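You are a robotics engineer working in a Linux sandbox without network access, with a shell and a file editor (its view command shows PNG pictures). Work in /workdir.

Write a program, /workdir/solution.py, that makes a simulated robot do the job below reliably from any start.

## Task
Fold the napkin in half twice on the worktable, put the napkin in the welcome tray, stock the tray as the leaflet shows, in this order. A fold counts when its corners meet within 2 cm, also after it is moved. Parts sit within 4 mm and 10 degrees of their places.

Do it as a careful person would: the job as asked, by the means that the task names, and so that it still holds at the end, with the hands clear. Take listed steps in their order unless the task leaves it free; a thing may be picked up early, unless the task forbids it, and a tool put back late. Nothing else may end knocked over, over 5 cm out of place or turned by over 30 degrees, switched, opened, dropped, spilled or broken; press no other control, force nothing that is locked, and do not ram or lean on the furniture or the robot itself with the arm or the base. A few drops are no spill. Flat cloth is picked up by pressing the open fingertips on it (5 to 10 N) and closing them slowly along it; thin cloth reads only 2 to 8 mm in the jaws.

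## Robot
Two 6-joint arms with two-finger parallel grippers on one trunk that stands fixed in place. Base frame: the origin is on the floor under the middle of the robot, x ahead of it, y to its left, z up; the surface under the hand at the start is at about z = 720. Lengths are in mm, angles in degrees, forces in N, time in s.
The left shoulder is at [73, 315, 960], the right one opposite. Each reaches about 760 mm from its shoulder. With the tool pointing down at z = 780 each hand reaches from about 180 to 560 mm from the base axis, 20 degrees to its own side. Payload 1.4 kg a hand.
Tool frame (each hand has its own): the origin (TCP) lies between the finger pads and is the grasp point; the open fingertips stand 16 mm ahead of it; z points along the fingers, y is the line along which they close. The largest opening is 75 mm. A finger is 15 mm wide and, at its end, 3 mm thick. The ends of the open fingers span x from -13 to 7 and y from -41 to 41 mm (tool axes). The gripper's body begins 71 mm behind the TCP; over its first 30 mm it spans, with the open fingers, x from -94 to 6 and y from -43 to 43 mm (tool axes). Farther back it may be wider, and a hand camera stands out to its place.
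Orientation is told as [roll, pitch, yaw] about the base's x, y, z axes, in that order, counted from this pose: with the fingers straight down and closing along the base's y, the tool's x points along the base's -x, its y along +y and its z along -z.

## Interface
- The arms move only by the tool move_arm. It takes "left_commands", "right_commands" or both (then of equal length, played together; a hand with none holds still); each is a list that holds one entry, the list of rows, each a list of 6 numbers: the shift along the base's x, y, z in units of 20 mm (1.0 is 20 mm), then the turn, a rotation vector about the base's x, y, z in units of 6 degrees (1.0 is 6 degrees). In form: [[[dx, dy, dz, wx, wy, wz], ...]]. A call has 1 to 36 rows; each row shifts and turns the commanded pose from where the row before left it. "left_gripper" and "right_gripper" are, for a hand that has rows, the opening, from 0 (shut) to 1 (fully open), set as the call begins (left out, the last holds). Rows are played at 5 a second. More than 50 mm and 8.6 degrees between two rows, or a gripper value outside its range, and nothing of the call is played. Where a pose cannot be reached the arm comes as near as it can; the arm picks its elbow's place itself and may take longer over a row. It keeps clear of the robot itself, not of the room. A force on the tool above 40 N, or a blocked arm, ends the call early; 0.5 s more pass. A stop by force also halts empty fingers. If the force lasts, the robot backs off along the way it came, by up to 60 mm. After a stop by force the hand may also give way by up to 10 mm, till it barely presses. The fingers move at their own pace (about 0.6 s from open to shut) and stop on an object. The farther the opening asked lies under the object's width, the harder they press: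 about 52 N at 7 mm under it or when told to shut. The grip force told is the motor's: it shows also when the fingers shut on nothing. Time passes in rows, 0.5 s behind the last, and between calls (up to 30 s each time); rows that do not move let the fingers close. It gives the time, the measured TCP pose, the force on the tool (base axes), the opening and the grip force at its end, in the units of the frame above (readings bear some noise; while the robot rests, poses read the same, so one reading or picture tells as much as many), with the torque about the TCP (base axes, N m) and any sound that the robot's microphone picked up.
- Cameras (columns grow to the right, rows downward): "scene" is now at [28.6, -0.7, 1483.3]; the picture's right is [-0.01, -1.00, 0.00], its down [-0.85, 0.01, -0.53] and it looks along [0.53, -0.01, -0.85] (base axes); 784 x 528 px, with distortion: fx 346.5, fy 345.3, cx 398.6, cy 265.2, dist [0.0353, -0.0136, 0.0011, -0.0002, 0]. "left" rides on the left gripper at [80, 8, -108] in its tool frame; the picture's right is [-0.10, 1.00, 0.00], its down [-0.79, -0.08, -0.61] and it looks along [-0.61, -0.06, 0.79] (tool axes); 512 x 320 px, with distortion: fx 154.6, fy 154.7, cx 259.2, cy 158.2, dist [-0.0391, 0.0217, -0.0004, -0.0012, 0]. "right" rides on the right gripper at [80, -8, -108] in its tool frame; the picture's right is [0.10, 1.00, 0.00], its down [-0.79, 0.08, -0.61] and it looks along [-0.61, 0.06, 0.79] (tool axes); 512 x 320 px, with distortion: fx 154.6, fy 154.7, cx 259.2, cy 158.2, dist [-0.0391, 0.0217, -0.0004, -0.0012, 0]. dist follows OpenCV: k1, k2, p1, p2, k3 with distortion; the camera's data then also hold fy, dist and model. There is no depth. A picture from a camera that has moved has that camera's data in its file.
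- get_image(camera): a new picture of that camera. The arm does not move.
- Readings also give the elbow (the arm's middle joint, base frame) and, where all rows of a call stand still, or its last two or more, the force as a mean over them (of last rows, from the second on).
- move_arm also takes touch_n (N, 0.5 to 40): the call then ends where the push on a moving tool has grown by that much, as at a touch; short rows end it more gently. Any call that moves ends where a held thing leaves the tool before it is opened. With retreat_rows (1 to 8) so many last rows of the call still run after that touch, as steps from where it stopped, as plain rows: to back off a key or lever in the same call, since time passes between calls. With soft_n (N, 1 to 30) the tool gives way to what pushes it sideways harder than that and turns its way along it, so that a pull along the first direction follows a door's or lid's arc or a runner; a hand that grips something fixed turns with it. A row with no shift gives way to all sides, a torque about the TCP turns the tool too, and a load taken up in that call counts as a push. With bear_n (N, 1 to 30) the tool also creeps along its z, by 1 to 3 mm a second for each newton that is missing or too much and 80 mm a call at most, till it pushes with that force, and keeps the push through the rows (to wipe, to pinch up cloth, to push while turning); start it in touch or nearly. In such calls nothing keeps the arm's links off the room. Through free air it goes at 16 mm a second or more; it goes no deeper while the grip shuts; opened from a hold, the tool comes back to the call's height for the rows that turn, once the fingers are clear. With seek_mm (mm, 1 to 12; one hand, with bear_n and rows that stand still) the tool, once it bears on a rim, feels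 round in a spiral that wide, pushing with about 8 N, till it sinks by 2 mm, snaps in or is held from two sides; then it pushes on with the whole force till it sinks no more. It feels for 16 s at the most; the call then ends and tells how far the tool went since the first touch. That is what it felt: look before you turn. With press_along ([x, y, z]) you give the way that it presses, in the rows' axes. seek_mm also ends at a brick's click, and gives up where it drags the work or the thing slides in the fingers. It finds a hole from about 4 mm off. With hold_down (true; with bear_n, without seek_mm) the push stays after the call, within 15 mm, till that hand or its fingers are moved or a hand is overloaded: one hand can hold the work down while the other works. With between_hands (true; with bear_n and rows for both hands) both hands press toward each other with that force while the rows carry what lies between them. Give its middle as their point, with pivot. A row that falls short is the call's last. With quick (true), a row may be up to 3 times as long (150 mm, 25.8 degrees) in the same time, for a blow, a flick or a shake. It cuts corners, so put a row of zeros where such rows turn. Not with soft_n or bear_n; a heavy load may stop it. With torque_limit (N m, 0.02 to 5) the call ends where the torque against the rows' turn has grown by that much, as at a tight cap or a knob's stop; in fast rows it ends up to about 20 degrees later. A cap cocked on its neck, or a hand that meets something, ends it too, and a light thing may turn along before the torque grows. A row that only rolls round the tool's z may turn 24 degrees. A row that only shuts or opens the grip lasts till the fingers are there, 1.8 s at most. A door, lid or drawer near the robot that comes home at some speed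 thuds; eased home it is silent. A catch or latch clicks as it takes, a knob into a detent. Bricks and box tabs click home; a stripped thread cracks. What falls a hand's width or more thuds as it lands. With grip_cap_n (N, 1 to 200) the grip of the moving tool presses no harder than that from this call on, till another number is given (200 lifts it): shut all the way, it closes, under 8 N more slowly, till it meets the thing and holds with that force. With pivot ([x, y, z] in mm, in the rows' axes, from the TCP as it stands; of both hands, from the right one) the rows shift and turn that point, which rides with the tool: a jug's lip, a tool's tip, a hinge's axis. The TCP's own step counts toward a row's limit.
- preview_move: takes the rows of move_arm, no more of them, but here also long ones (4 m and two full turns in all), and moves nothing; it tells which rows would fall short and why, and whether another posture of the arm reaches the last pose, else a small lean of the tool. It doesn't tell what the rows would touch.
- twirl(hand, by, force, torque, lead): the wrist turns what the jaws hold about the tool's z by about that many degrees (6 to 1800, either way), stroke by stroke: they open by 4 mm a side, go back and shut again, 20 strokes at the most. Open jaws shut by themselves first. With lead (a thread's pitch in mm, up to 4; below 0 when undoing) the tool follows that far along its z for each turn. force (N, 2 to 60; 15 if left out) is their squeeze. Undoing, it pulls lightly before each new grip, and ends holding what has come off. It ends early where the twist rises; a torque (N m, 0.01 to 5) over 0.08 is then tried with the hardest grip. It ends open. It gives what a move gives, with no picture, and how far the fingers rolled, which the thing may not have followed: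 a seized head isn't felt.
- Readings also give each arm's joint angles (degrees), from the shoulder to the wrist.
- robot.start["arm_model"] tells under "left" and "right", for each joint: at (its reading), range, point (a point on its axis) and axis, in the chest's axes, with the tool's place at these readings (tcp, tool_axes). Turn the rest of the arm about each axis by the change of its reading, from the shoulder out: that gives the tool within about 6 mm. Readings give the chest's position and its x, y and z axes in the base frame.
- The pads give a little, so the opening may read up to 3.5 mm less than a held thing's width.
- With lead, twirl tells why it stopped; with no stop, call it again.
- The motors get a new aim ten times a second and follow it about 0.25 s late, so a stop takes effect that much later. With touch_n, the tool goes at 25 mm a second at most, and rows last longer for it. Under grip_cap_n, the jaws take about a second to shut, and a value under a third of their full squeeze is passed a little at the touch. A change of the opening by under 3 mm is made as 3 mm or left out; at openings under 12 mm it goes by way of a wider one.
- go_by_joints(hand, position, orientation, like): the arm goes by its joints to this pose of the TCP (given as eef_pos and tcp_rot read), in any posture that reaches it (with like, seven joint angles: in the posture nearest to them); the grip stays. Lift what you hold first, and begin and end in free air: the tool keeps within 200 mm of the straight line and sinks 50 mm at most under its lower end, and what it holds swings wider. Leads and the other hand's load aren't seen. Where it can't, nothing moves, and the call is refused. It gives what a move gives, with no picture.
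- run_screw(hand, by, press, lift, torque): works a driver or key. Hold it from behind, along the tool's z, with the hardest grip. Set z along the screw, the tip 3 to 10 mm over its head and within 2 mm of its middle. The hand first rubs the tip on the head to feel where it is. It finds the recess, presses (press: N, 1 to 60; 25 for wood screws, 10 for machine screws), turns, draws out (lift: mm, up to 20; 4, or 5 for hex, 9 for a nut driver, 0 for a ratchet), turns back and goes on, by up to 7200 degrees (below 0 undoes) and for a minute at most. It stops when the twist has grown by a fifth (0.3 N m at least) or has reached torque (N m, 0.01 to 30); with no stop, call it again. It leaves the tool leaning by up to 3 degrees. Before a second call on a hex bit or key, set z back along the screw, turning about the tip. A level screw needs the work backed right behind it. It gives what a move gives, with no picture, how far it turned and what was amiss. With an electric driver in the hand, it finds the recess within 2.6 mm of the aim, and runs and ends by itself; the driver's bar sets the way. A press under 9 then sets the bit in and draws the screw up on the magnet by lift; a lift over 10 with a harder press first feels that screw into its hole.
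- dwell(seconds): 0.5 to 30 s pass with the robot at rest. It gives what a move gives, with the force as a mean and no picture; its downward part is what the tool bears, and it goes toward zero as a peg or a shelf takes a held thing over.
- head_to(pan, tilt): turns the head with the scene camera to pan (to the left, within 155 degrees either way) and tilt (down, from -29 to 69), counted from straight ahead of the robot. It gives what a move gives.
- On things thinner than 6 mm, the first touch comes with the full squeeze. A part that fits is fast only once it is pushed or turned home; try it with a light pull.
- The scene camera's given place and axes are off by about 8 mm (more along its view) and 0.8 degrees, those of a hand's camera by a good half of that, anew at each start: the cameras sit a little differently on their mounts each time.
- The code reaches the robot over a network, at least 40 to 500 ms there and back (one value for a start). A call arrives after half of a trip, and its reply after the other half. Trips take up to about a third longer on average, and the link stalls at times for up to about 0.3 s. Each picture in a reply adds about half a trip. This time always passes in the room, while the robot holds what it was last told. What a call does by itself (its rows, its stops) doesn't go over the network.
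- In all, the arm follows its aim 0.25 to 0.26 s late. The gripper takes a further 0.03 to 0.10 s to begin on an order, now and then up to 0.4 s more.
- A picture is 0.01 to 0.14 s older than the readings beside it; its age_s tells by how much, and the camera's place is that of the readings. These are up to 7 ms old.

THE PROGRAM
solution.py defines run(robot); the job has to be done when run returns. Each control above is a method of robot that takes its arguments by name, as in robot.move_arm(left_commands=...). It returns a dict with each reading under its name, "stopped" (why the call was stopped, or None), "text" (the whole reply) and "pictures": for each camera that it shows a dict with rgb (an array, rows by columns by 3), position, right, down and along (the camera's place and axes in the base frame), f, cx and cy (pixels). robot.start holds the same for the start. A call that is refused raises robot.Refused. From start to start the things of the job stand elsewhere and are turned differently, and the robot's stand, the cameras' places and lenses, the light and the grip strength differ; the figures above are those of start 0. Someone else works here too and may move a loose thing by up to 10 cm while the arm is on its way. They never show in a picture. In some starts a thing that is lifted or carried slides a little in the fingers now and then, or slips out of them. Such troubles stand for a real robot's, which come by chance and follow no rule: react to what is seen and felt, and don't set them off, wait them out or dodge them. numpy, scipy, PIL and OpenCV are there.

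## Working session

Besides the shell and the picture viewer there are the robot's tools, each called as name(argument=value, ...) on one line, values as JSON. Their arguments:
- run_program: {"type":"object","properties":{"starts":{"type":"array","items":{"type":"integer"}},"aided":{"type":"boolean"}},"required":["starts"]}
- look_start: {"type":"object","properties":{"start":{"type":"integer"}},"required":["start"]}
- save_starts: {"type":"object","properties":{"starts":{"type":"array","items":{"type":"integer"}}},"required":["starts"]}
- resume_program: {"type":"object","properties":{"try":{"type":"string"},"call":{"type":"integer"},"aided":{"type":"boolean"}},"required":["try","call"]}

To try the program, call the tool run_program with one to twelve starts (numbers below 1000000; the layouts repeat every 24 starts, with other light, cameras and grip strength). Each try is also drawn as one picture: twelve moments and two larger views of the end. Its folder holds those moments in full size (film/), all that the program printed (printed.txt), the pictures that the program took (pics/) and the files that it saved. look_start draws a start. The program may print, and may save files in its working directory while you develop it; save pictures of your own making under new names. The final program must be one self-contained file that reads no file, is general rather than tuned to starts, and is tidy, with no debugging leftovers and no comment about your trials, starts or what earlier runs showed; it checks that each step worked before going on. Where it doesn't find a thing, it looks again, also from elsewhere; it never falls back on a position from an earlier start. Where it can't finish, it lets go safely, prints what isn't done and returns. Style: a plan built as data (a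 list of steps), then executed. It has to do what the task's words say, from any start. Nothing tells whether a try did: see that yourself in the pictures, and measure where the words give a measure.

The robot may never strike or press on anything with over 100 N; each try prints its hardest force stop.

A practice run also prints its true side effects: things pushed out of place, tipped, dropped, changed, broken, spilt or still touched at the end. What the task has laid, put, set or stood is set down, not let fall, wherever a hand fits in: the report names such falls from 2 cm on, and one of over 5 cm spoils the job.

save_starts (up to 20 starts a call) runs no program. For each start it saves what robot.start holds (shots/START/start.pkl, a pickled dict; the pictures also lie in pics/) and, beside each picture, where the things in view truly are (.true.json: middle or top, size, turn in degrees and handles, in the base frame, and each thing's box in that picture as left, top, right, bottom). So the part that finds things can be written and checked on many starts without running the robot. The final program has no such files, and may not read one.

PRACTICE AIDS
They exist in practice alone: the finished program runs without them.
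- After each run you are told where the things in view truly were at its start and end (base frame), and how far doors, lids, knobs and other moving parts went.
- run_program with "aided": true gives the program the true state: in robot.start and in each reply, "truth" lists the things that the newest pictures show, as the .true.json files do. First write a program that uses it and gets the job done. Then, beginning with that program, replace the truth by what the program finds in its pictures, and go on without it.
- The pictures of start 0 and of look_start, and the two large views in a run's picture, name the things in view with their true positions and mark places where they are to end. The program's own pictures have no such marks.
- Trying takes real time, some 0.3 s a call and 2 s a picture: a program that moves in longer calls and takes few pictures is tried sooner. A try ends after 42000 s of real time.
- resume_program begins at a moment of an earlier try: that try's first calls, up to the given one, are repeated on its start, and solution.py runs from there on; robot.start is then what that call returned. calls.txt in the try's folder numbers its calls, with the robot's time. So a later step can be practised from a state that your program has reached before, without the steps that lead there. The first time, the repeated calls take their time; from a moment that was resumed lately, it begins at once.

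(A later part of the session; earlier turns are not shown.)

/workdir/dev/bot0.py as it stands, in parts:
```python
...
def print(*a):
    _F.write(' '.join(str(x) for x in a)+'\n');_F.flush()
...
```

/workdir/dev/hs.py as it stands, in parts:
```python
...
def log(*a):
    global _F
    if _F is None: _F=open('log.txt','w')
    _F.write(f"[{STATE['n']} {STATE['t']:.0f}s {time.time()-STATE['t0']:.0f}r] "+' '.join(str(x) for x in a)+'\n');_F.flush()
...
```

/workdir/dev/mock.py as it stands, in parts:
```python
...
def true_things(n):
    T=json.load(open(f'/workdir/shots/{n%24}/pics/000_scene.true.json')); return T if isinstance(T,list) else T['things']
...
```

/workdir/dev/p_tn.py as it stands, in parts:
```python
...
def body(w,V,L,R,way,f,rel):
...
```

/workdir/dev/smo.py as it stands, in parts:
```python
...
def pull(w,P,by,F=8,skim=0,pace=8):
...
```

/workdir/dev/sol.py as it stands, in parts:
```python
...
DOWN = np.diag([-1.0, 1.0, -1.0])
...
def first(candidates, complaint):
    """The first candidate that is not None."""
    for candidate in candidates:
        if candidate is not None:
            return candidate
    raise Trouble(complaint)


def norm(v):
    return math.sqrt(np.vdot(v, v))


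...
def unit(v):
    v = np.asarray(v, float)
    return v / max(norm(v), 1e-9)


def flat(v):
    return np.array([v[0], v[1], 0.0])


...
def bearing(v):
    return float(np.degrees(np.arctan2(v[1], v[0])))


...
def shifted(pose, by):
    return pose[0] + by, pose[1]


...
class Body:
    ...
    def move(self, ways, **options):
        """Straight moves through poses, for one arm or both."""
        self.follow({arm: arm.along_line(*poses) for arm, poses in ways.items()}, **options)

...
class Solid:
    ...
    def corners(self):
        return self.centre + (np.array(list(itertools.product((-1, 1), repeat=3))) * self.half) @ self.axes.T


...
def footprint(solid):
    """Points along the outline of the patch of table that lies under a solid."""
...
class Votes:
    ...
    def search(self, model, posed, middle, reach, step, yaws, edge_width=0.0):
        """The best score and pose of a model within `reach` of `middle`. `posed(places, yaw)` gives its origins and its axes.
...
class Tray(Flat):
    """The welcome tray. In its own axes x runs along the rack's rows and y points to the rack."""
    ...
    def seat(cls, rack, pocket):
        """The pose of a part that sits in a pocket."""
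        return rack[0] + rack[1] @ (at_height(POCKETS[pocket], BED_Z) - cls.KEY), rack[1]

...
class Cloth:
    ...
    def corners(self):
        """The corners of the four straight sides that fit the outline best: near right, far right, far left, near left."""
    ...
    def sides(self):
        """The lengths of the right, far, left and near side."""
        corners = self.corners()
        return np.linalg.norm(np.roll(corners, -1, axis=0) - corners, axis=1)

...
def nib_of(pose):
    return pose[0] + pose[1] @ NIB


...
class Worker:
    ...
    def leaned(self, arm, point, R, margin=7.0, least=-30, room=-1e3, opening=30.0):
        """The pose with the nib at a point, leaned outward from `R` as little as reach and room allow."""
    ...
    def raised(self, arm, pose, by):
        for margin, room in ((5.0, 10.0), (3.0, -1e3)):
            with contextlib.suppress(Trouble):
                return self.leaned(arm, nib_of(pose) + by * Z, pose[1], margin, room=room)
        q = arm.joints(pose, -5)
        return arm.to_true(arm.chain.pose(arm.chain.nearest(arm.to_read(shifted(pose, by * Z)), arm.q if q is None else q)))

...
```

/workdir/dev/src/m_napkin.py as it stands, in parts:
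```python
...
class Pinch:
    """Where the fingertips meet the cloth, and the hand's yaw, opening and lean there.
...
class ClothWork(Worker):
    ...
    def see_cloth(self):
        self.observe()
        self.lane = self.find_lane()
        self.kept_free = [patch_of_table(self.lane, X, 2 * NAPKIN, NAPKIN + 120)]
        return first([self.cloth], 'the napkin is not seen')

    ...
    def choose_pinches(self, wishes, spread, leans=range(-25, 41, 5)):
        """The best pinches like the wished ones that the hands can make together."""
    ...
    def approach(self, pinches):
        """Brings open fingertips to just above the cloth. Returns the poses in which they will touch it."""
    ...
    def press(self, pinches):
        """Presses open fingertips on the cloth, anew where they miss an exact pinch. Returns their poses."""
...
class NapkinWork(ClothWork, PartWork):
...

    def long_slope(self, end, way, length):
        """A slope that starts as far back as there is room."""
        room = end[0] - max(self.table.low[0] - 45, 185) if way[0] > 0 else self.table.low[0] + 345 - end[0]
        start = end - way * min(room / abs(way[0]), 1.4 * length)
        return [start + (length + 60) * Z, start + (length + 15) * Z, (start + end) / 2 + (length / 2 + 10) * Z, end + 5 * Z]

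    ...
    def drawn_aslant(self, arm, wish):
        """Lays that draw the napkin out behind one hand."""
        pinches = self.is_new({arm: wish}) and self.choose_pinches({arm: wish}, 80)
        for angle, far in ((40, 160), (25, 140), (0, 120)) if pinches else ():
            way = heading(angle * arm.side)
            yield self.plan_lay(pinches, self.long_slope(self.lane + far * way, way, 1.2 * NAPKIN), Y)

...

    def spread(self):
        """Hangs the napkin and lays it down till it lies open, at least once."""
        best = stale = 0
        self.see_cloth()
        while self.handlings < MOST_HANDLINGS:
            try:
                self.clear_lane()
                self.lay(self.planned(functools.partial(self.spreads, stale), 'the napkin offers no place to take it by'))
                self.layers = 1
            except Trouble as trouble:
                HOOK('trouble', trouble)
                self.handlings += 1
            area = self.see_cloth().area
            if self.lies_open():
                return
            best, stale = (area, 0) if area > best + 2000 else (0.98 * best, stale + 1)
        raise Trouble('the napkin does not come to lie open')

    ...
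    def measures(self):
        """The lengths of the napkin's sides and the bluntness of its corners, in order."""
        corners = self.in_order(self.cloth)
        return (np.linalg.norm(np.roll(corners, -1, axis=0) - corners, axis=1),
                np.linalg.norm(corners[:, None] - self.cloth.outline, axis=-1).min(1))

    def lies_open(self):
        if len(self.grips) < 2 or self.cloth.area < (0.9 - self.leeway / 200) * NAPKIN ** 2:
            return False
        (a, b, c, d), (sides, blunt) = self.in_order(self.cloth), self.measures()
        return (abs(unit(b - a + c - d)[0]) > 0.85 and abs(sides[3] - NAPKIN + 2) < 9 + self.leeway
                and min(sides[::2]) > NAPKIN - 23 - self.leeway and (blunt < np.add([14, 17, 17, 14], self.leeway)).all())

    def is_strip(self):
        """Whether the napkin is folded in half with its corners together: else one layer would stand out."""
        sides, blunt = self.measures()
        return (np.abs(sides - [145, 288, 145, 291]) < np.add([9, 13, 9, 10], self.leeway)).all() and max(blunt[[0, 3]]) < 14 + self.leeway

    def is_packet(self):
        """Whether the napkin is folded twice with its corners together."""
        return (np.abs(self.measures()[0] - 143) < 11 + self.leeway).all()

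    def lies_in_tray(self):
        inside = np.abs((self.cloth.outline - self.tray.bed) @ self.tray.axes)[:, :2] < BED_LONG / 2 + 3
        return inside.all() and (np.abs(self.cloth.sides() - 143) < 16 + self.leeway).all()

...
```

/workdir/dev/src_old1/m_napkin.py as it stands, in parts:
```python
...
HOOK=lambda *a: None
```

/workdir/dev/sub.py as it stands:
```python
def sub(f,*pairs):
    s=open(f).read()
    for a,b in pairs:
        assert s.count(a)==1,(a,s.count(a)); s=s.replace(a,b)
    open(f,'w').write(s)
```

```bash
cd /workdir/dev; python - <<'E'
from sub import sub
sub('src/m_napkin.py',
('''    def long_slope(self, end, way, length):
        """A slope that starts as far back as there is room."""
        room = end[0] - max(self.table.low[0] - 45, 185) if way[0] > 0 else self.table.low[0] + 345 - end[0]
''','''    def long_slope(self, end, way, length, inside=-45):
        """A slope that starts as far back as there is room, at least so far `inside` the table's near edge."""
        room = end[0] - max(self.table.low[0] + inside, 185) if way[0] > 0 else self.table.low[0] + 345 - end[0]
'''),
("way, 1.2 * NAPKIN), Y)","way, 1.2 * NAPKIN, 70), Y)"),
('''    def spread(self):
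''','''    def pull(self, ends):
        """Presses inside two opposite corners and draws the napkin taut. Then each hand in turn presses its corner flat."""
        way, by = unit(ends[0] - ends[1]), max(math.sqrt(2) * NAPKIN - norm(ends[0] - ends[1]), 0) / 2 + 6
        wishes = [Pinch(end - 30 * out, bearing(way), 10, slide=max(by, 20) * out) for end, out in zip(ends, (way, -way))]
        choices = filter(None, (self.choose_pinches(dict(zip(self.arms, order)), 80) for order in (wishes, wishes[::-1])))
        presses = first(sorted(choices, key=lambda two: sum(press.cost for press in two.values())), 'the corners are out of reach')
        HOOK('plan', presses)
        poses = self.approach(presses)

        def moved(arm, out, up):
            return self.leaned(arm, nib_of(arm.pose) + out * unit(presses[arm].slide) + up * Z, poses[arm][1], 3.0)

        self.body.move({arm: [shifted(pose, -Z)] for arm, pose in poses.items()}, pace=8, rest=3, push=dict.fromkeys(poses, -8 * Z), pressing=True)
        self.body.move({arm: [moved(arm, by + 5, 0)] for arm in poses}, pace=8, rest=2, bear=-8 * Z)
        HOOK('pulled')
        for arm in poses:
            self.body.move({arm: [moved(arm, 0, 10), moved(arm, 20, 5), moved(arm, 20, 0)]}, pace=8, rest=3, push={arm: -8 * Z}, loaded=True)
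        HOOK('ironed')
        self.body.move({arm: [self.raised(arm, arm.pose, 25), self.raised(arm, arm.pose, 60)] for arm in poses}, pace=15, rest=0)

    def smooth(self):
        """Draws the napkin taut along its diagonals in turn, if it shows four corners, and for as long as that spreads it."""
        last, area = 0 * X, 0
        for count in range(4):
            cloth = self.see_cloth()
            if cloth.area < 0.74 * NAPKIN ** 2 or max(self.measures()[1]) > 22:
                return
            if count > 1 and (self.lies_open() or cloth.area < area + 1000):
                return
            ends = min(cloth.corners()[::2], cloth.corners()[1::2], key=lambda two: norm(two[0] - two[1]) + abs((two[0] - two[1]) @ last))
            self.pull(ends)
            last, area = unit(ends[0] - ends[1]), cloth.area

    def spread(self):
'''),
('''                self.layers = 1
''','''                self.layers = 1
                self.smooth()
'''),
('''        if len(self.grips) < 2 or self.cloth.area < (0.9 - self.leeway / 200) * NAPKIN ** 2:''','''        if len(self.grips) < 2 or self.cloth.area < (0.94 - self.leeway / 200) * NAPKIN ** 2:'''),
('''        return (abs(unit(b - a + c - d)[0]) > 0.85 and abs(sides[3] - NAPKIN + 2) < 9 + self.leeway
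                and min(sides[::2]) > NAPKIN - 23 - self.leeway and (blunt < np.add([14, 17, 17, 14], self.leeway)).all())
''','''        return abs(unit(b - a + c - d)[0]) > 0.85 and np.abs(sides - NAPKIN).max() < 13 + self.leeway and max(blunt) < 10 + self.leeway
'''),
('''< np.add([9, 13, 9, 10], self.leeway)).all() and max(blunt[[0, 3]]) < 14 + self.leeway''','''< np.add([9, 13, 9, 13], self.leeway)).all() and max(blunt[[0, 3]]) < 14 + self.leeway'''),
('''        return (np.abs(self.measures()[0] - 143) < 11 + self.leeway).all()
''','''        sides, blunt = self.measures()
        return (np.abs(sides - [151, 142, 151, 147]) < 8.5 + self.leeway).all() and blunt[self.open_corner] < 12 + self.leeway
'''),
("self.cloth.sides() - 143) < 16 + self.leeway","self.cloth.sides() - 150) < 19 + self.leeway"))
E
cat src/l_parts.py
```

```text
# ---------------------------------------------------------------- handling the parts

# Points of the pads that may meet a part, the best first.
PADS = np.array([[-1.0, 0, 0], [1, 0, 8], [4, 0, 11]])
LEANS = [*range(-65, 66, 5), *range(-150, -79, 10), *range(80, 151, 10)]
ANY_SPIN = range(0, 360, 10)
POCKET_DEPTH = RACK_Z - BED_Z


@dataclass(eq=False)
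class Hold:
    """How a part sits in the fingers: the pose of its foot in the tool's frame, and the point of the pads that meets it."""
    kind: Kind
    foot: tuple
    pad: np.ndarray
    width: float
    cost: float

    def tool_at(self, pose, spin=0):
        R = pose[1] @ turn(math.radians(spin) * Z) @ self.foot[1].T
        return pose[0] - R @ self.foot[0], R

    def part_at(self, pose):
        return Part(self.kind, (pose[0] + pose[1] @ self.foot[0], pose[1] @ self.foot[1]))

    def tilt_cost(self, pose):
        return min((np.degrees(np.arccos(clamp(-self.tool_at(pose, spin)[1][2, 2]))) / 40) ** 2 for spin in range(0, 360, 90))

    def spheres(self, pose):
        """Spheres round the part for a pose of the tool."""
        radius, (p, R) = max(self.kind.widest, self.width / 2, 16), self.part_at(pose).pose
        heights = np.linspace(radius / 2, self.kind.height - radius / 2, int(self.kind.height / radius) + 1)
        return p + heights[:, None] * R[:, 2], np.full(len(heights), 1.12 * radius)

    def closed_at(self, meant, pose):
        """The hold that comes of shutting the fingers at `pose` instead of the pose that was meant."""
        S = turn(turn_of(pose[1].T @ meant[1]) * Y)
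        return replace(self, foot=(S @ self.foot[0] + (meant[0] - pose[0]) @ pose[1] * [1, 0, 1], S @ self.foot[1]))

    def is_like(self, other):
        return self.kind is other.kind and self.width == other.width and angle_between(self.foot[1], other.foot[1]) < 25

    def seen(self, pose, view, hidden_by):
        """The hold as a picture shows it, for the part may have slid between the pads."""
        middle, part, fits = pose[0] + pose[1] @ self.pad, self.part_at(pose), []
        lever = (middle - part.pose[0]) @ part.pose[1]
        spread = np.array([2.5, 1.5, 2.5, 1.5, 3, 1.5] if self.width < 12 else [2.5, 1.5, 2.5, 3, 3, 3])
        for slid, swung in [(slid, 0) for slid in (0, -7, 7, -14, 14)] + [(0, swung) for swung in (-14, 14, -28, 28, -42, 42)]:
            R = turn(math.radians(swung) * pose[1][:, 1]) @ part.pose[1]
            edges = self.kind.edges((view.p - middle) @ R + lever) - [lever, 0 * Z]
            (p, R), fit = fit_edges(view, edges, (middle + slid * R[:, 2], R), spread, pose[1], (5, 4, 3, 2, 1.5, 1.5), hidden_by)
            fits.append((fit - abs(slid) / 70 - 0.12 * (swung != 0), (pose[1].T @ (p - R @ lever - pose[0]), pose[1].T @ R)))
            if fits[0][0] > 0.62:
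                break
        fit, foot = max(fits, key=lambda f: f[0])
        HOOK('inhand', self, foot, fit, view, pose, hidden_by)
        return replace(self, foot=foot) if fit > 0.35 else self


@functools.cache
def holds(kind):
    return [Hold(kind, (pad - height * R[2], R.T), pad, width, 0.5 * min(i, 1) + 0.5 * k)
            for (i, (height, width, yaw)), (k, pad) in itertools.product(enumerate(kind.grips), enumerate(PADS))
            for R in ([tool(0, 0, -90), tool(0, 0, 90)] if yaw is None else [tool(yaw, lean) for lean in LEANS])]


def above(pose, by):
    """A tool's pose drawn back upward, along the pads."""
    return shifted(pose, by * unit(Z - pose[1][2, 1] * pose[1][:, 1]))


def spins_of(kind):
    """The turns about its axis that leave a part as it is."""
    return (0, 180) if kind.slab else ANY_SPIN


def sits_in(part, seat):
    """Whether a sighting shows a part upright in its pocket and, if it is not round, along the rack."""
    off, R = part.pose[0] - seat[0], seat[1].T @ part.pose[1]
    askew = part.kind.slab and abs(wrap(bearing(R[:, 0]), 180)) > 7.5
    return part.fit > 0.45 and norm(flat(off)) < 6 and abs(off[2]) < 4.2 and R[2, 2] > 0.985 and not askew


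@dataclass
class Reach:
    """A hand at a part, with the opening that it has room for."""
    pose: tuple
    opening: float
    cost: float


@dataclass
class Goal:
    """A pose for a part, the turns about its axis that will do as well, and its pocket if it is in one."""
    pose: tuple
    spins: range
    cost: float = 0.0
    pocket: int = None


@dataclass
class Move:
    arm: Arm
    hold: Hold
    pick: Reach
    goal: Goal
    cost: float


class PartWork(Worker):
    """Taking parts, standing them up, handing them over by way of the table and setting them into their pockets."""

    failed_holds = ()
    move = None

    def reach(self, arm, hold, pose, spins, solids, spares=(24, 14, 8), margin=6.0):
        """The best way for a hand to come down with a hold at a part's pose, or None. `margin` is kept from joint ends and things."""
        choices, best = [], None
        for spin in spins:
            p, R = hold.tool_at(pose, spin)
            if abs(R[2, 1]) < 0.52 and R[2, 2] < -0.4 and arm.chain.solve((p, R), -6) is not None:
                q = arm.joints((p, R), margin)
                if q is not None:
                    tilt = np.degrees(np.arccos(clamp(-R[2, 2])))
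                    sight = np.linspace(p + 25 * Z + R @ arm.camera.p, pose[0] + 45 * Z, 7), np.zeros(7)
                    blind = max(26 - clearance(sight, solids), 0) / 14
                    choices.append(((tilt / 40) ** 2 + (R[2, 1] / 0.25) ** 2 + (q[5] / 1.7) ** 4 + (q[4] / 2 - 0.785) ** 2 + blind ** 2, q, (p, R)))
        for cost, q, at in sorted(choices, key=lambda choice: choice[0]):
            if best and cost > best.cost:
                break
            for k, spare in enumerate(spares) if arm.joints(above(at, 50), margin / 2) is not None else ():
                room = self.room_above(arm, q, at, hold.width + spare, solids)
                total = cost + 0.5 * k + (max(16 - room, 0) / 7) ** 2
                if room > margin - 1 and (not best or total < best.cost):
                    best = Reach(at, hold.width + spare, total)
                if room > 16:
                    break
        return best

    @staticmethod
    def room_above(arm, q, pose, opening, solids):
        """How much room a hand has on its way down to a pose. The fingers need less than the rest."""
        (middles, radii), n = arm.shape(q, opening), 2 * len(FINGER)
        over_table = middles[:, 2] - radii - TABLE_Z
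        room = min(over_table[n:].min() - 3, 4 + 3 * over_table[:n].min())
        radii = np.r_[radii[:n] - 3, radii[n:]]
        way = np.vstack([middles + above(pose, by)[0] - pose[0] for by in (0, 20, 50)])
        return room if room < 0 else min(room, clearance((way, np.tile(radii, 3)), solids))

    def reach_goal(self, arm, hold, goal, solids, margin=6.0):
        return self.reach(arm, hold, goal.pose, goal.spins, solids, (16, 8), margin)

    def hold_cost(self, hold):
        return hold.cost + 1.5 * sum(map(hold.is_like, self.failed_holds))

    def plan(self, arms, part, goals, useful=lambda pose: True):
        """A cheap move that takes a part to one of the goals, where its pose is `useful`; None if there is none."""
        solids, moves = self.solids(part), []
        for arm in arms if goals else ():
            wanted = len(moves) + 3
            for hold in sorted(holds(part.kind), key=lambda hold: self.hold_cost(hold) + hold.tilt_cost(part.pose) + hold.tilt_cost(goals[0].pose)):
                pick = hold.tilt_cost(goals[0].pose) < 3 and self.reach(arm, hold, part.pose, spins_of(part.kind), solids)
                for goal in goals if pick else ():
                    put = self.reach_goal(arm, hold, goal, solids)
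                    if put and useful(hold.part_at(put.pose).pose):
                        loose_turn = 2.0 * (goal.pocket is not None and part.kind is BELL and hold.width > 12)
                        fixed = replace(goal, pose=hold.part_at(put.pose).pose, spins=spins_of(part.kind) if goal.spins is ANY_SPIN else goal.spins)
                        moves.append(Move(arm, hold, pick, fixed, self.hold_cost(hold) + pick.cost + put.cost + goal.cost + loose_turn))
                        break
                if len(moves) >= wanted:
                    break
        return min(moves, key=lambda move: move.cost, default=None)

    def spots(self, wish, part=None, count=10, apart=45):
        """Free spots of the table with their costs, roomy ones near a wished point first."""
        points = self.table.points[25:190:8, 40:-40:8].reshape(-1, 3) + 15 * Z
        room = np.min([solid.distance(points - 10 * Z) for solid in self.things(part) + [self.tray.hull] + self.kept_free], axis=0)
        if self.cloth:
            outline = self.cloth.outline[:, :2].astype(np.float32)
            room = np.minimum(room, [-cv2.pointPolygonTest(outline, tuple(p[:2]), True) for p in points])
        costs = np.linalg.norm(points[:, :2] - wish[:2], axis=1) / 150 + (np.maximum(90 - room, 0) / 35) ** 2 + 1e3 * (room < 38)
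        found = []
        for i in np.argsort(costs):
            if len(found) < count and costs[i] < 1e3 and all(norm(flat(points[i] - other)) > apart for _, other in found):
                found.append((costs[i], at_height(points[i], TABLE_Z)))
        return found

    @property
    def middle(self):
        """The place on the table that both hands reach best."""
        return np.array([self.table.low[0] + 105, 0, TABLE_Z])

    def standing_goals(self, wish, part=None, **options):
        return [Goal((spot, np.eye(3)), ANY_SPIN, cost) for cost, spot in self.spots(wish, part, **options)]

    def lying_goals(self, kind, wish, part=None):
        return [Goal((p[0], R), spins_of(kind), cost) for cost, spot in self.spots(wish, part, 3, 70) for yaw in range(0, 360, 30)
                for p, R in [resting(kind, True, self.floor)(spot[None], yaw)]]

    def next_move(self, part, pocket):
        """The move that brings a part nearest to its pocket."""
        kind, solids = part.kind, self.solids(part)
        seat = Goal(Tray.seat(self.tray.rack, pocket), spins_of(kind), pocket=pocket)
        fitting = (hold for hold in sorted(holds(kind), key=lambda hold: hold.cost + 2 * hold.tilt_cost(seat.pose))
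                   if self.reach_goal(self.right, hold, seat, solids))
        onward = list(itertools.islice(fitting, 12))
        if not onward:
            raise Trouble(f'the pocket for the {kind.name} is out of reach')

        def goes_on(pose):
            return any(self.reach(self.right, hold, pose, spins_of(kind), solids) for hold in onward)

        def stands_up(pose):
            return self.plan(self.arms, replace(part, pose=pose), standing[:3])

        def moves():
            direct = None if part.lying else self.plan([self.right], part, [seat])
            if direct and (direct.pick.cost < 1.2 or norm(flat(part.middle - self.middle)) < 110):
                yield direct
            yield self.plan(self.arms, part, standing, goes_on) or direct
            yield self.plan(self.arms, part, self.standing_goals(self.middle + 150 * Y, part, count=16, apart=80) * part.lying)
            yield self.plan(self.arms, part, self.lying_goals(kind, self.middle + [40, 60, 0], part) * part.lying, stands_up)

        standing, found = self.standing_goals(self.middle, part), []
        for move in filter(None, moves()):
            found.append((self.hold_cost(move.hold) + move.pick.cost + 3 * len(found), move))
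            if min(cost for cost, _ in found) < 3 * len(found) + 2:
                break
        return min(found, key=lambda choice: choice[0], default=(0, None))[1]

    def way_aside(self, part, wish):
        """A move that takes a part to a free spot near a point."""
        return (self.plan(self.arms, part, self.standing_goals(wish, part))
                or self.plan(self.arms, part, self.lying_goals(part.kind, wish, part) * part.lying))

    @staticmethod
    def tipped(kind, seat):
        """Poses of a part that leans on the rim of a pocket."""
        return [(seat[0] + kind.profile[1][1] * math.sin(math.radians(tilt)) * Z - 0.2 * tilt * way, turn(math.radians(tilt) * np.cross(Z, way)) @ seat[1])
                for tilt in (15, 35, 55) for way in map(heading, range(0, 360, 30))]

    def sighting(self, view, hand, part, guesses=(), itself=None):
        """A part near where it is expected in a hand's picture."""
        others = np.any([hand & False] + [other.pixels(view) for other in self.parts if other is not itself
                                          and norm(other.middle - part.middle) < 120], axis=0)
        votes = Votes(view, self.table, 45, hand | others & ~part.pixels(view), grow(silhouette(view, self.board.solids()), 2))
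        return close_sighting(votes, part, guesses, self.floor, hand)

    def sight(self, arm, part):
        """Looks at a loose part from above and corrects what is known of it."""
        view, seats = self.look(arm), [Tray.seat(self.tray.rack, pocket) for pocket in range(len(POCKETS)) if pocket not in self.seated]
        guesses = [pose for seat in seats if norm(flat(seat[0] - part.middle)) < 30 for pose in [seat] + self.tipped(part.kind, seat)]
        seen = self.sighting(view, arm.own_pixels(), part, guesses, part)
        HOOK('sight', part, seen, view)
        if seen.score * seen.fit < 200 and (seen.fit < 0.45 or seen.score < 60):
            raise Trouble(f'the {part.kind.name} is not where it was seen')
        part.pose = seen.pose
        if seen.pose[1][2, 2] > 0.993:
            part.pose = seen.middle - seen.kind.height / 2 * Z, turn(np.radians(bearing(seen.pose[1][:, 0])) * Z)

    def pick(self, part, planner):
        """Takes a part for the present move, or for a new one from the planner if it lies differently. Returns the arm and the goal."""
        for _ in range(4):
            move, arm, hovered = self.move, self.move.arm, self.move.pick.pose
            self.travel({arm: self.raised(arm, above(hovered, 50), 15), **self.parking(self.other(arm))}, dict.fromkeys(self.arms, FULL_OPENING))
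            self.sight(arm, part)
            near = [spin for spin in spins_of(part.kind) if angle_between(move.hold.tool_at(part.pose, spin)[1], hovered[1]) < 25]
            pick = self.reach(arm, move.hold, part.pose, near, self.solids(part), margin=4)
            if pick and norm(pick.pose[0] - hovered[0]) < 30:
                break
            self.move = first([planner()], f'no hand can take the {part.kind.name}')
        else:
            raise Trouble(f'the {part.kind.name} is seen differently each time')
        self.body.move({arm: [above(pick.pose, 45)]}, pace=14, grips={arm: pick.opening})
        self.body.move({arm: [above(pick.pose, 1)]}, pace=10)
        self.body.settle({arm: pick.pose}, within=1.5, rounds=2, upright=1.0, degrees=2.5)
        HOOK('atpick', arm, pick, move)
        if norm(arm.pose[0] - pick.pose[0]) > 9:
            raise Trouble(f'the hand does not get to the {part.kind.name}')
        hold = move.hold.closed_at(pick.pose, arm.pose)
        self.body.grip({arm: 0}, rows=8, grip_cap_n=part.kind.squeeze)
        arm.hold = hold
        self.check_hold(arm)
        self.loose.remove(part)
        return arm, move.goal

    @staticmethod
    def check_hold(arm):
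        hold = arm.hold
        if not (max(hold.width - 5.5, 1.5) < arm.opening < hold.width + 4 and arm.squeeze > 2):
            arm.hold = None
            raise Trouble(f'the {hold.kind.name} is not in the fingers')

    def low_way(self, arm, goal):
        """A joint track that takes a held part to a pose, no higher than it must go to clear the things."""
        hold, solids = arm.hold, self.solids()

        def spheres(q):
            return tuple(map(np.concatenate, zip(arm.shape(q, hold.width), hold.spheres(arm.to_true(arm.chain.pose(q))))))

        def at_level(q, level, least=-1e3):
            for _ in range(2):
                middles, radii = spheres(q)
                p, R = arm.to_true(arm.chain.pose(q))
                try:
                    q = arm.joints(self.leaned(arm, nib_of((p, R)) + max(level - (middles[:, 2] - radii).min(), least) * Z, R, 3.0), 1)
                except Trouble:
                    break
            return q

        end = first([arm.joints(goal, 1)], f'the {arm.name} hand cannot reach {goal[0].round()}')
        for level in TABLE_Z + np.array([8, 25, 42, 60, 80, 110, 150, 200]):
            a, b = at_level(arm.q, level, 0), at_level(end, level, 0)
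            over = [a] + [at_level(q, level) for q in np.linspace(a, b, int(np.abs(b - a).max() / 0.12) + 3)[1:-1]] + [b]
            if all(clearance(spheres(q), solids) > 7 for q in over):
                break
        HOOK('level', level - TABLE_Z)
        rise, fall = (self.joints_between(arm, *ends) for ends in ((arm.q, a), (b, end)))
        return arm.along_joints(*rise, *over, *fall, end)

    @staticmethod
    def joints_between(arm, a, b):
        between = (arm.chain.solve(blend(arm.chain.pose(a), arm.chain.pose(b), t), 1) for t in (0.25, 0.5, 0.75))
        return [q for q in between if q is not None]

    def in_front_of(self, point, arm, view):
        """The pixels of a hand's picture that the hand covers, or parts that are nearer than a point."""
        nearer = [part.pixels(view) for part in self.parts if norm(part.middle - view.p) < norm(point - view.p) and norm(part.middle - point) > 20]
        return np.any(nearer + [arm.own_pixels()], axis=0)

    def see_hold(self, arm, view):
        arm.hold = arm.hold.seen(arm.pose, view, self.in_front_of(arm.pose[0], arm, view))

    def bring_over(self, arm, goal, height):
        """Carries the held part to above a goal, and looks how it sits in the fingers there. Returns the picture and the part's pose to be."""
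        for _ in range(3):
            put = first([self.reach_goal(arm, arm.hold, goal, self.solids(), 1.0)], f'the {arm.hold.kind.name} cannot be set down as it is held')
            pose = arm.hold.part_at(put.pose).pose
            self.body.follow({arm: self.low_way(arm, shifted(put.pose, height * Z))}, pace=24, rest=2)
            self.check_hold(arm)
            view = self.look(arm)
            self.see_hold(arm, view)
            again = self.reach(arm, arm.hold, pose, [0], self.solids(), (16, 8), 1.0)
            if again and angle_between(again.pose[1], put.pose[1]) < 10:
                return view, pose, again.opening
        raise Trouble(f'the {arm.hold.kind.name} keeps turning in the fingers')

    def release(self, arm, opening):
        arm.hold = None
        self.body.grip({arm: opening}, rows=4)
        self.body.move({arm: [self.raised(arm, arm.pose, 25), self.raised(arm, arm.pose, 65)]}, pace=12)

    def set_down(self, arm, goal):
        _, pose, opening = self.bring_over(arm, goal, 22)
        self.body.move({arm: [shifted(arm.hold.tool_at(pose), 4 * Z)]}, pace=6)
        self.body.bear_down(arm, 2.0, 6)
        HOOK('set', arm, pose)
        part = arm.hold.part_at(arm.pose)
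        self.loose.append(replace(part, pose=(at_height(part.pose[0], pose[0][2]), pose[1])))
        self.release(arm, opening)

    def rack_in(self, arm, view, rack, part, shifts=(0,)):
        """The rack's pose near a guess in a hand's picture, in which a part hides some of it."""
        behind = [arm.own_pixels(), part.pixels(view)] + [Part(kind, Tray.seat(rack, k)).pixels(view) for k, kind in self.seated.items()]
        rack, fit = self.tray.rack_seen(view, rack, grow(np.any(behind, axis=0), 1), shifts)
        HOOK('rack', rack, fit, view, behind)
        if fit < 0.4 - 0.08 * len(self.failed_holds):
            raise Trouble('the tray is not where it was seen')
        return rack

    def aim(self, arm, goal, rack):
        """Brings the held part high over its pocket. Returns the rack's pose, the tool's pose that seats the part, and the opening to let go with."""
        spin = bearing(goal.pose[1][:, 0]) - self.tray.yaw
        for _ in range(3):
            seat = Tray.seat(rack, goal.pocket)
            view, pose, opening = self.bring_over(arm, replace(goal, pose=(seat[0], seat[1] @ turn(np.radians(spin) * Z))), POCKET_DEPTH + 20)
            part, turned = arm.hold.part_at(arm.pose), bearing((seat[1].T @ pose[1])[:, 0])
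            rack = self.rack_in(arm, view, rack, part, (0, -10, 10))
            at = arm.hold.tool_at(Tray.seat(rack, goal.pocket), turned)
            HOOK('off', part.middle - Tray.seat(rack, goal.pocket)[0], arm)
            if norm(flat(at[0] - arm.pose[0])) < 9:
                break
        return rack, at, opening

    def lower(self, arm, at):
        """Lets the held part down into a pocket. Tells whether the hand got deep enough."""
        over = shifted(at, (POCKET_DEPTH + 4) * Z)
        for _ in range(2):
            self.body.move({arm: [over]}, pace=6)
            self.body.settle({arm: over}, within=0.6, rounds=4, upright=0.3, degrees=2.0)
            HOOK('over', arm, at)
            self.body.move({arm: [shifted(at, (POCKET_DEPTH - 4) * Z)]}, pace=4, loaded=True)
            miss = norm(flat(arm.pose[0] - at[0]))
            HOOK('rim', arm, at)
            self.body.bear_down(arm, 2.0, 4)
            HOOK('down', arm, at)
            self.check_hold(arm)
            if arm.pose[0][2] < at[0][2] + 6:
                return True
            if miss < 1.0:
                break
        return False

    def in_pocket(self, arm, kind, rack, pocket, shifts=(0,)):
        """The part at a pocket as a hand's picture shows it, and whether it sits there as it should."""
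        view = self.glance(arm)
        part = Part(kind, Tray.seat(self.rack_in(arm, view, rack, Part(kind, Tray.seat(rack, pocket)), shifts), pocket))
        seat, hidden_by = part.pose, self.in_front_of(part.middle, arm, view)
        seen = part.fitted(view, np.array([1.5, 1.5, 2, 2, 2, 6]), reaches=(4, 3, 2, 1.5, 1.5), hidden_by=hidden_by)
        if not sits_in(seen, seat):
            seen = self.sighting(view, arm.own_pixels(), part, self.tipped(kind, seat))
        HOOK('inpocket', seen, seat, view, pocket)
        return seen, sits_in(seen, seat)

    def is_in_pocket(self, kind, pocket):
        """Goes and looks from close by whether a part sits in a pocket."""
        arm, seat = self.right, Tray.seat(self.tray.rack, pocket)[0]
        way = unit(flat(seat) - arm.chain.base)
        self.travel({arm: self.leaned(arm, seat + (kind.height + 55) * Z - 15 * way, tool(bearing(way)), room=12, opening=50)}, {arm: 50})
        self.look(arm)
        return self.in_pocket(arm, kind, self.tray.rack, pocket, (0, -10, 10))[1]

    def insert(self, arm, goal):
        """Sets the held part into its pocket, guided by pictures that show both."""
        kind, pocket, rack = arm.hold.kind, goal.pocket, self.tray.rack
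        for nudge in (0, 0, 2, -2, 0, 3.5, -3.5):
            rack, at, opening = self.aim(arm, goal, rack)
            at = shifted(at, (kind.seems_farther + nudge) * unit(flat(-at[1] @ arm.camera.p)))
            if self.lower(arm, at) and self.stays_upright(arm):
                break
            self.body.move({arm: [shifted(at, (POCKET_DEPTH + 12) * Z)]}, pace=6)
        else:
            raise Trouble(f'the {kind.name} does not go into its pocket')
        self.release(arm, opening)
        seen, sits = self.in_pocket(arm, kind, rack, pocket)
        if not sits:
            self.loose.append(seen)
            raise Trouble(f'the {kind.name} does not sit in its pocket')
        self.count_seated(kind, pocket)

    def stays_upright(self, arm):
        """Whether the held part has kept its place in the fingers, as it does unless it is pushed on the pocket's rim."""
        before = arm.hold
        self.see_hold(arm, self.glance(arm))
        HOOK('kept', before, arm.hold)
        return angle_between(before.foot[1], arm.hold.foot[1]) < 9 and norm(before.foot[0] - arm.hold.foot[0]) < 6.5

    def count_seated(self, kind, pocket):
        HOOK('seated', kind, pocket)
        self.wanted.remove(kind)
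        self.seated[pocket] = kind

    def rid_of(self, arm):
        """Empties a hand after a mishap."""
        try:
            if arm.hold:
                self.check_hold(arm)
                self.body.move({arm: [self.raised(arm, arm.pose, 15)]}, pace=8)
                goals = self.standing_goals(self.middle) + self.lying_goals(arm.hold.kind, self.middle)
                self.set_down(arm, first((goal for goal in goals if self.reach_goal(arm, arm.hold, goal, self.solids())), 'no place'))
        except Trouble:
            if arm.hold:
                lowest = (arm.hold.spheres(arm.pose)[0][:, 2].min() - arm.hold.kind.widest / 2 - TABLE_Z)
                self.body.play({arm: arm.along_line(shifted(arm.pose, -lowest * Z))}, pace=6, touch_n=8)
        if nib_of(arm.pose)[2] < TRAVEL_Z - 40:
            self.release(arm, min(arm.opening + 16, FULL_OPENING))

    def make(self, part, planner):
        """Makes the move that a planner gives for a part. Tells whether there was one."""
        self.move = planner()
        if not self.move:
            return False
        try:
            arm, goal = self.pick(part, planner)
            (self.set_down if goal.pocket is None else self.insert)(arm, goal)
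            self.failed_holds = ()
        except Trouble:
            self.failed_holds += (self.move.hold,)
            for arm in self.arms:
                self.rid_of(arm)
            raise
        return True

    def make_room(self, place, but=None):
        """Takes the part that is nearest to a place, of those that can be taken, out of the way."""
        wishes = [np.array([self.table.low[0] + x, y, TABLE_Z]) for x, y in ((130, 440), (110, 0), (110, 250))]
        wish = next(wish for wish in wishes if norm(wish - place) > 220)
        for part in sorted(self.loose, key=lambda part: norm(part.middle - place) + 3 * max(130 - norm(part.middle - wish), 0))[:4]:
            if part is not but and self.make(part, functools.partial(self.way_aside, part, wish)):
                return
        raise Trouble('nothing can be taken out of the way')

    def stock(self, kind, pocket):
        """Brings a part of a kind into its pocket."""
        complaint, self.kept_free = Trouble(f'the {kind.name} does not get into its pocket'), []
        for _ in range(14):
            try:
                self.observe()
                part = min((part for part in self.loose if part.kind is kind), default=None,
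                           key=lambda part: norm(part.middle - self.middle) - 1e3 * (self.tray.hull.distance(part.pose[0]) < 0))
                first([part], f'the {kind.name} is not seen')
                if norm(flat(part.middle - Tray.seat(self.tray.rack, pocket)[0])) < 12 and self.is_in_pocket(kind, pocket):
                    self.loose.remove(part)
                    self.count_seated(kind, pocket)
                elif not self.make(part, functools.partial(self.next_move, part, pocket)):
                    self.make_room(part.middle, part)
            except Trouble as trouble:
                complaint = trouble
                HOOK('trouble', trouble)
            if pocket in self.seated:
                return
        raise complaint

    def stock_all(self, *items):
        """Brings parts into their pockets, the farthest pocket first."""
        for kind, pocket in sorted(items, key=lambda item: -norm(Tray.seat(self.tray.rack, item[1])[0] - self.right.chain.base)):
            if pocket not in self.seated:
                self.stock(kind, pocket)

    def check_stock(self):
        """Takes a last look at the tray, with the hands away from it."""
        self.observe()
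        view = self.overview()
        for pocket, kind in self.seated.items():
            part = Part(kind, Tray.seat(self.tray.rack, pocket))
            HOOK('final', part.fitted(view, np.array([2, 2, 0.1, 0.1, 0.1, 3]), reaches=(1.5, 1.5)).scored(Votes(view, self.table, 22)), pocket)
```

```bash
cd /workdir/dev; grep -n -E "heart" ../runs/085_start939/log.txt | grep -v OBSERVE | head -8 | cut -c1-220; grep -E "OBSERVE" ../runs/085_start939/log.txt | head -1 | cut -c1-200; echo; grep -n -B2 -A8 "NOTE ('shift" ../runs/085_start943/log.txt | grep -v look | cut -c1-200; echo; grep -n -A32 "PICK right cranberry.*goal 1" ../runs/085_start944/log.txt | grep -v look | cut -c1-190| head -34; ls ../runs/085_start9{39,43,44}; cat mp.py
```

```text
189:[259 699s 869r] SIGHT heart err [ 0.4  0.4 -3.7] tilt 102/99 moved [ 2.   1.  -3.5] score 1234 fit 0.66
191:[261 705s 874r] TROUBLE no hand can take the heart ['stock', 'make', 'pick', 'first']
320:[455 1211s 1393r] FAIL heart the cup is not in the fingers
[4 6s 49r] OBSERVE cpu 8.3 tray [ 0.3 -0.8] 0.2 [484.0, -378.0] 124.0

8:[13 29s 74r] NOTE ('shift', array([-33.,  19.,   0.]))
10-[22 45s 88r]   grip right 6.8 36.0N nib [ 401.3 -612.7  729.2] [-81.4  -0.4  -0.9] F [-1.6  0.9  3.2]
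11-[24 50s 95r]   grip right 39.9 0.0N nib [ 380.4 -601.8  729.2] [-82.    1.7   0.5] F [ 1.   0.3 -0.6]
12-[28 59s 104r] OBSERVE cpu 1.6 tray [ 0.6 -0. ] -0.1 [556.0, -563.0] -82.0
13-[29 59s 107r] OBSERVE cpu 1.2 tray [ 0.6 -0.1] -0.1 [556.0, -563.0] -82.0
14-[29 59s 107r] CLOTH area 0.20 sides [145. 159. 161. 138.] blunt [ 4. 32.  9. 54.] gaps [88, 141, 112, 94, 69, 176] xy 176 z [0, 5, 1, 1]
16-[35 77s 167r]   grip right 6.8 45.0N nib [ 526.1 -121.6  724.6] [ 0.   5.  -0.3] F [-1.2 -1.7 12.9]

153:[207 529s 683r] PICK right cranberry jar ypl [42.7 45.   0. ] w 40 pad 11.0 open 64 cost 6.3 err [-0.4 -0.1  0.3] goal 1 [ 628.1 -539.7  726. ]
154-[208 532s 686r]   grip right 39.2 40.1N nib [361.3  12.1 750.9] [42.6 46.   0.5] F [ 0.2 -1.2  3. ]
155-[208 532s 687r]   level 150.0
157-[211 544s 699r]   inhand fit 0.75 shift [ 5.2  0.2 -6.1] turn [0.  4.8 0. ] err [ 4.  -4.5 -2. ] tilt 5/3
158-[211 544s 700r]   rack fit 0.92 [ 5.6 -2.9 -3.4] [ 0.4 -1.   0.4]
159-[211 544s 700r]   OFF [-14.4   1.   55.5] true [-10.3   2.3  31. ] tilt 3
160-[211 544s 700r]   level 25.0
162-[213 548s 703r]   inhand fit 0.74 shift [ 0.1 -0.5 -0.2] turn [ 0.2  0.  -0.4] err [  4.8 -10.4  -5.1] tilt 1/3
163-[213 548s 703r]   rack fit 0.98 [ 6.6 -7.4 -7.2] [ 0.4 -1.4 -0.4]
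164-[213 548s 703r]   OFF [-4.9  7.2 47.9] true [-0.3  9.3 23. ] tilt 3
165-[217 555s 708r]   OVER [-0.1 -0.4 15.5] F [-0.8  0.8  0.9]
166-[218 556s 710r]   RIM [-0.9  0.5 10.7] F [-4.2  3.5  1.3]
167-[219 558s 711r]   DOWN [-1.   0.4 10.2] F [-6.5  5.1  3.3]
168-[224 566s 719r]   OVER [-0.2 -0.8 12.4] F [ 1.2 -1.8  0. ]
169-[225 567s 720r]   RIM [-2.  -2.6 11.1] F [ 4.7 -4.   4.1]
170-[226 569s 722r]   DOWN [-1.9 -2.7 11.1] F [ 3.8 -3.3  2.6]
171-[227 570s 724r]   level 25.0
173-[229 573s 727r]   inhand fit 0.75 shift [ 0.5  0.5 -0.2] turn [-0.1 -0.   0.2] err [  8.4 -10.3 -10.5] tilt 3/2
174-[229 573s 727r]   rack fit 0.98 [  8.5  -8.1 -11.8] [ 0.5 -0.5 -0.3]
175-[229 573s 727r]   OFF [-17.1   6.   42.7] true [-14.3   7.3  18. ] tilt 2
176-[229 573s 727r]   level 25.0
178-[231 576s 732r]   inhand fit 0.81 shift [-0.6 -0.6  0.4] turn [ 0.1  0.  -0.3] err [ 5.1 -9.1 -4.8] tilt 0/3
179-[231 576s 732r]   rack fit 0.52 [ 7.1 -3.4 -9.5] [ 1.6 -0.5 -0.1]
180-[231 576s 732r]   OFF [-3.9 -4.8 42.9] true [ 0.7  0.3 15. ] tilt 3
181-[236 584s 743r]   OVER [ 0.4  0.8 15.6] F [-6.2  2.7  0.8]
182-[237 586s 746r]   RIM [-1.7 -0.8 14.9] F [-1.9  0.2  2.7]
183-[238 588s 748r]   DOWN [-1.7 -0.7 14.8] F [-1.8  0.5  3.1]
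184-[243 595s 758r]   OVER [ 0.6  1.  14.6] F [-4.6  1.4  3.8]
185-[244 596s 761r]   RIM [ 0.4  0.8 13.3] F [-5.6 -0.8  9.1]
--
201:[265 656s 833r] PICK right cranberry jar ypl [42.1 45.   0. ] w 40 pad 11.0 open 64 cost 7.8 err [-0.4 -0.1 -0.1] goal 1 [ 628.6 -539.6  726. ]
202-[266 659s 837r]   grip right 39.2 39.7N nib [358.9   4.4 749.1] [42.1 45.  -0.3] F [0.5 0.1 3.5]
203-[266 659s 837r]   level 150.0
205-[269 670s 855r]   inhand fit 0.67 shift [ 0.6  1.  -1.1] turn [-0.5  0.9  0.5] err [ 6.6 -3.7 -3.6] tilt 2/2
../runs/085_start939:
before0.pkl
before1.pkl
before2.pkl
before3.pkl
before5.pkl
before6.pkl
calls.txt
film.png
log.txt
printed.txt
solution.py

../runs/085_start943:
before0.pkl
before2.pkl
before3.pkl
calls.txt
film.png
log.txt
printed.txt
solution.py

../runs/085_start944:
before0.pkl
before1.pkl
before2.pkl
before3.pkl
before5.pkl
before6.pkl
before7.pkl
calls.txt
film.png
log.txt
printed.txt
solution.py
"""mock run of the parts job on the stored head pictures"""
import sys,time; from mock import *; from pv import layout,tl,KN
from multiprocessing import Pool
np.set_printoptions(precision=0,suppress=True)
STEPS=[(FLASK,0),(CRANBERRY,1),(APRICOT,2),(HONEY,3),(HEART,6),(BELL,5),(CUP,4),(CUP,7)]
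H={}
for h in pickle.load(open('heads.pkl','rb')): H.setdefault(h['n']%24,h)
Hold.seen=lambda s,*a:s
def made(n,cls=Job):
    hs.log=lambda *a:None; m=Mock(n); h=H[n]
    class W(cls):
        def look(s,arm): pass
        def glance(s,arm): pass
        def sight(s,arm,part): pass
        def overview(s): return h['view']
        def rack_in(s,arm,view,rack,part,shifts=0): return rack
        def in_pocket(s,*a): return None,True
        def off_border(s,*a): return 0.
        def see_hold(s,*a): pass
        def make(s,part,planner):
            def pl():
                t=time.time(); mv=planner(); s.note.append(f'{part.kind.name[:5]}{"~"*int(part.lying)}:'+(f'{mv.arm.name[0]}{hs.ypl(mv.pick.pose[1])[1]:.0f}>{"P" if mv.goal.pocket is not None else "S" if mv.goal.pose[1][2,2]>.7 else "L"} c{mv.cost:.0f}' if mv else 'NONE')+(f' {time.time()-t:.0f}s' if time.time()-t>2 else ''))
                if mv: m.held=mv.hold.width; m.cur=part
                return mv
            return cls.make(s,part,pl)
    w=W(m); w.note=[]; w.wanted=[k for k,_ in STEPS]; w.head=h['view']; w.table=TableMap(h['mid']); w.table.add(w.head,w.table.known); w.find_large_things(w.head); w.table.known&=~w.covered(w.head.p)
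    w.observe(); w.observe=w.park; m.w=w; m.cur=None; m.solids=lambda:w.solids(m.cur) if not m.fresh() else []
    m.fresh=lambda:False; return w,m
def one(n):
    t0=time.time(); w,m=made(n); w.cloth=None; w.tray=replace(w.tray,centre=w.tray.centre+w.tray_shift()); t1=time.time(); lev=[]
    def hook(tag,*a):
        if tag=='trouble': w.note.append('!'+str(a[0]))
        if tag=='level': lev.append(int(a[0]))
        if tag=='set': pass
    sol.HOOK=hook
    try:
        for items in LEAFLET.values(): w.stock_all(*items)
    except Trouble as e: w.note.append('FAIL '+str(e))
    except Exception: w.note.append(traceback.format_exc()[-400:])
    return f'{n}: cpu {t1-t0:.0f}+{time.time()-t1:.0f} fits {w.tray.fit:.2f} {w.board.fit:.2f} {w.leaflet.fit:.2f} '+' | '.join(dict.fromkeys(w.note))+f' lev {max(lev or [0])} '+m.report()
if __name__=='__main__':
    with Pool(2) as P:
        for r in P.imap(one,[int(a) for a in sys.argv[1:]] or sorted(H)): print(r[:900],flush=True)
```

```bash
cd /workdir/dev; cat > t142.py <<'E'
import re,glob,sys,numpy as np
rows=[]
for f in sorted(sum((glob.glob(f'/workdir/runs/{a}*/log.txt') for a in sys.argv[1:]),[])):
    cur=None
    for l in open(f):
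        m=re.search(r'PICK right (.*?) ypl \[(.*?)\].*goal (\d) \[(.*?)\]',l)
        if m:
            g=np.array(m[4].split(),float); cur=dict(run=f.split('/')[-2].replace('_start',':'),k=m[1][:5],lean=float(m[2].split()[1]),r=np.hypot(g[0]-73,g[1]+315),n=0,ok=False); rows.append(cur)
        elif 'PICK' in l: cur=None
        elif cur and ' DOWN ' in l: cur['n']+=1
        elif cur and 'SEATED' in l: cur['ok']=True
for lo,hi in ((0,300),(300,400),(400,480),(480,530),(530,570),(570,610),(610,800)):
    R=[r for r in rows if lo<=r['r']<hi]; print(lo,len(R),'ok',sum(r['ok'] for r in R),' '.join(f"{r['k'][:2]}{r['lean']:.0f}:{r['n']}{'' if r['ok'] else 'X'}" for r in R if lo>=480 or r['n']>1 or not r['ok']))
E
python t142.py 08; cat > t143.py <<'E'
from mock import *
for n in range(24):
    T=true_things(n); y=[t for t in T if t['name']=='welcome tray' and 'centre' in t][0]; tb=[t for t in T if t['name']=='worktable'][0]['top']
    t=Tray(np.array(y['centre'],float),y['yaw']); r=[norm(flat(Tray.seat(t.rack,k)[0]-[73,-315,0])) for k in range(8)]; f=footprint(t.hull)
    print(n,y['centre'][:2],y['yaw'],'r',round(min(r)),round(max(r)),'edge x',round(f[:,0].min()-tb[0]+400),'y',round(f[:,1].min()-tb[1]+615))
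E
python t143.py
```

```text
0 4 ok 4 
300 45 ok 37 cr-5:2 be-0:0X be-0:0X ho-5:0X ho-5:0X be20:0X ho-5:0X ho25:0X ho-5:0X cu-5:2 fl-0:2 cu-5:3 fl-0:3 cu-5:2 cu-5:2 cu-5:2 be5:2 cu-5:2
400 43 ok 33 ho-5:0X ho-5:2 ap-0:2 cr20:0X cr20:0X cr20:0X cr20:0X cr20:0X fl-0:2 be5:0X ap-5:2 ap-5:2 he-0:0X he-5:4X he25:2 ho-5:0X he-0:2 cu-0:2 ap-5:3 he-0:4 cu-5:2
480 18 ok 10 fl-15:1 cu-10:4X cu-0:0X cu15:0X cr30:1 be5:0X be-5:1 ho-0:2 cu-0:4X fl-5:1 cu5:1 ho-10:0X ho20:1 cu-0:1 cr30:1 be10:0X be10:0X be-5:1
530 19 ok 13 fl20:0X fl-15:0X fl20:1 fl20:0X fl-15:0X fl25:2 cu-15:0X cu20:1 fl20:1 be30:2 cu20:0X cu-20:1 he25:2 be30:1 cu25:1 he25:3 be25:1 cu30:2 cu25:1
570 11 ok 6 ho45:0X cu30:2 cu25:1 cu-30:1 fl25:0X fl-25:2 fl35:0X fl40:1 ap40:2 cr45:4X cr45:3X
610 17 ok 10 fl40:2 cr50:1 ap40:1 ho45:0X ho45:0X ho45:0X ho45:0X ho45:0X ho45:0X ho45:0X ho45:1 fl45:1 cr50:2 ap40:1 ho45:1 fl45:5 ho40:2
0 [521.0, -337.0] 166.0 r 358 526 edge x 109 y 84
1 [494.0, -384.0] -90.0 r 498 586 edge x 56 y 222
2 [565.0, -314.0] 158.0 r 375 549 edge x 84 y 50
3 [484.0, -378.0] 124.0 r 256 430 edge x 15 y 51
4 [520.0, -457.0] 156.0 r 385 556 edge x 35 y 56
5 [485.0, -342.0] 180.0 r 346 524 edge x 111 y 100
6 [494.0, -302.0] 30.0 r 294 469 edge x -1 y 109
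7 [568.0, -573.0] -81.0 r 582 724 edge x 65 y 57
8 [484.0, -542.0] -109.0 r 540 629 edge x 20 y 64
9 [537.0, -507.0] -16.0 r 417 588 edge x 70 y 62
10 [530.0, -422.0] 83.0 r 322 411 edge x 30 y 114
11 [470.0, -355.0] 9.0 r 305 470 edge x 70 y 172
12 [484.0, -220.0] -173.0 r 339 512 edge x 40 y 160
13 [492.0, -287.0] 180.0 r 340 515 edge x 118 y 205
14 [554.0, -336.0] 78.0 r 330 429 edge x 147 y 87
15 [549.0, -413.0] -4.0 r 400 570 edge x 113 y 122
16 [483.0, -405.0] 104.0 r 253 402 edge x 74 y 63
17 [474.0, -247.0] -2.0 r 354 532 edge x 94 y 141
18 [462.0, -341.0] 14.0 r 290 455 edge x 50 y 80
19 [537.0, -367.0] 11.0 r 363 531 edge x 82 y 107
20 [562.0, -417.0] 177.0 r 439 617 edge x 129 y 170
21 [476.0, -227.0] -84.0 r 487 570 edge x 28 y 212
22 [550.0, -408.0] -100.0 r 563 638 edge x 46 y 120
23 [598.0, -443.0] 76.0 r 396 471 edge x 139 y 75
```

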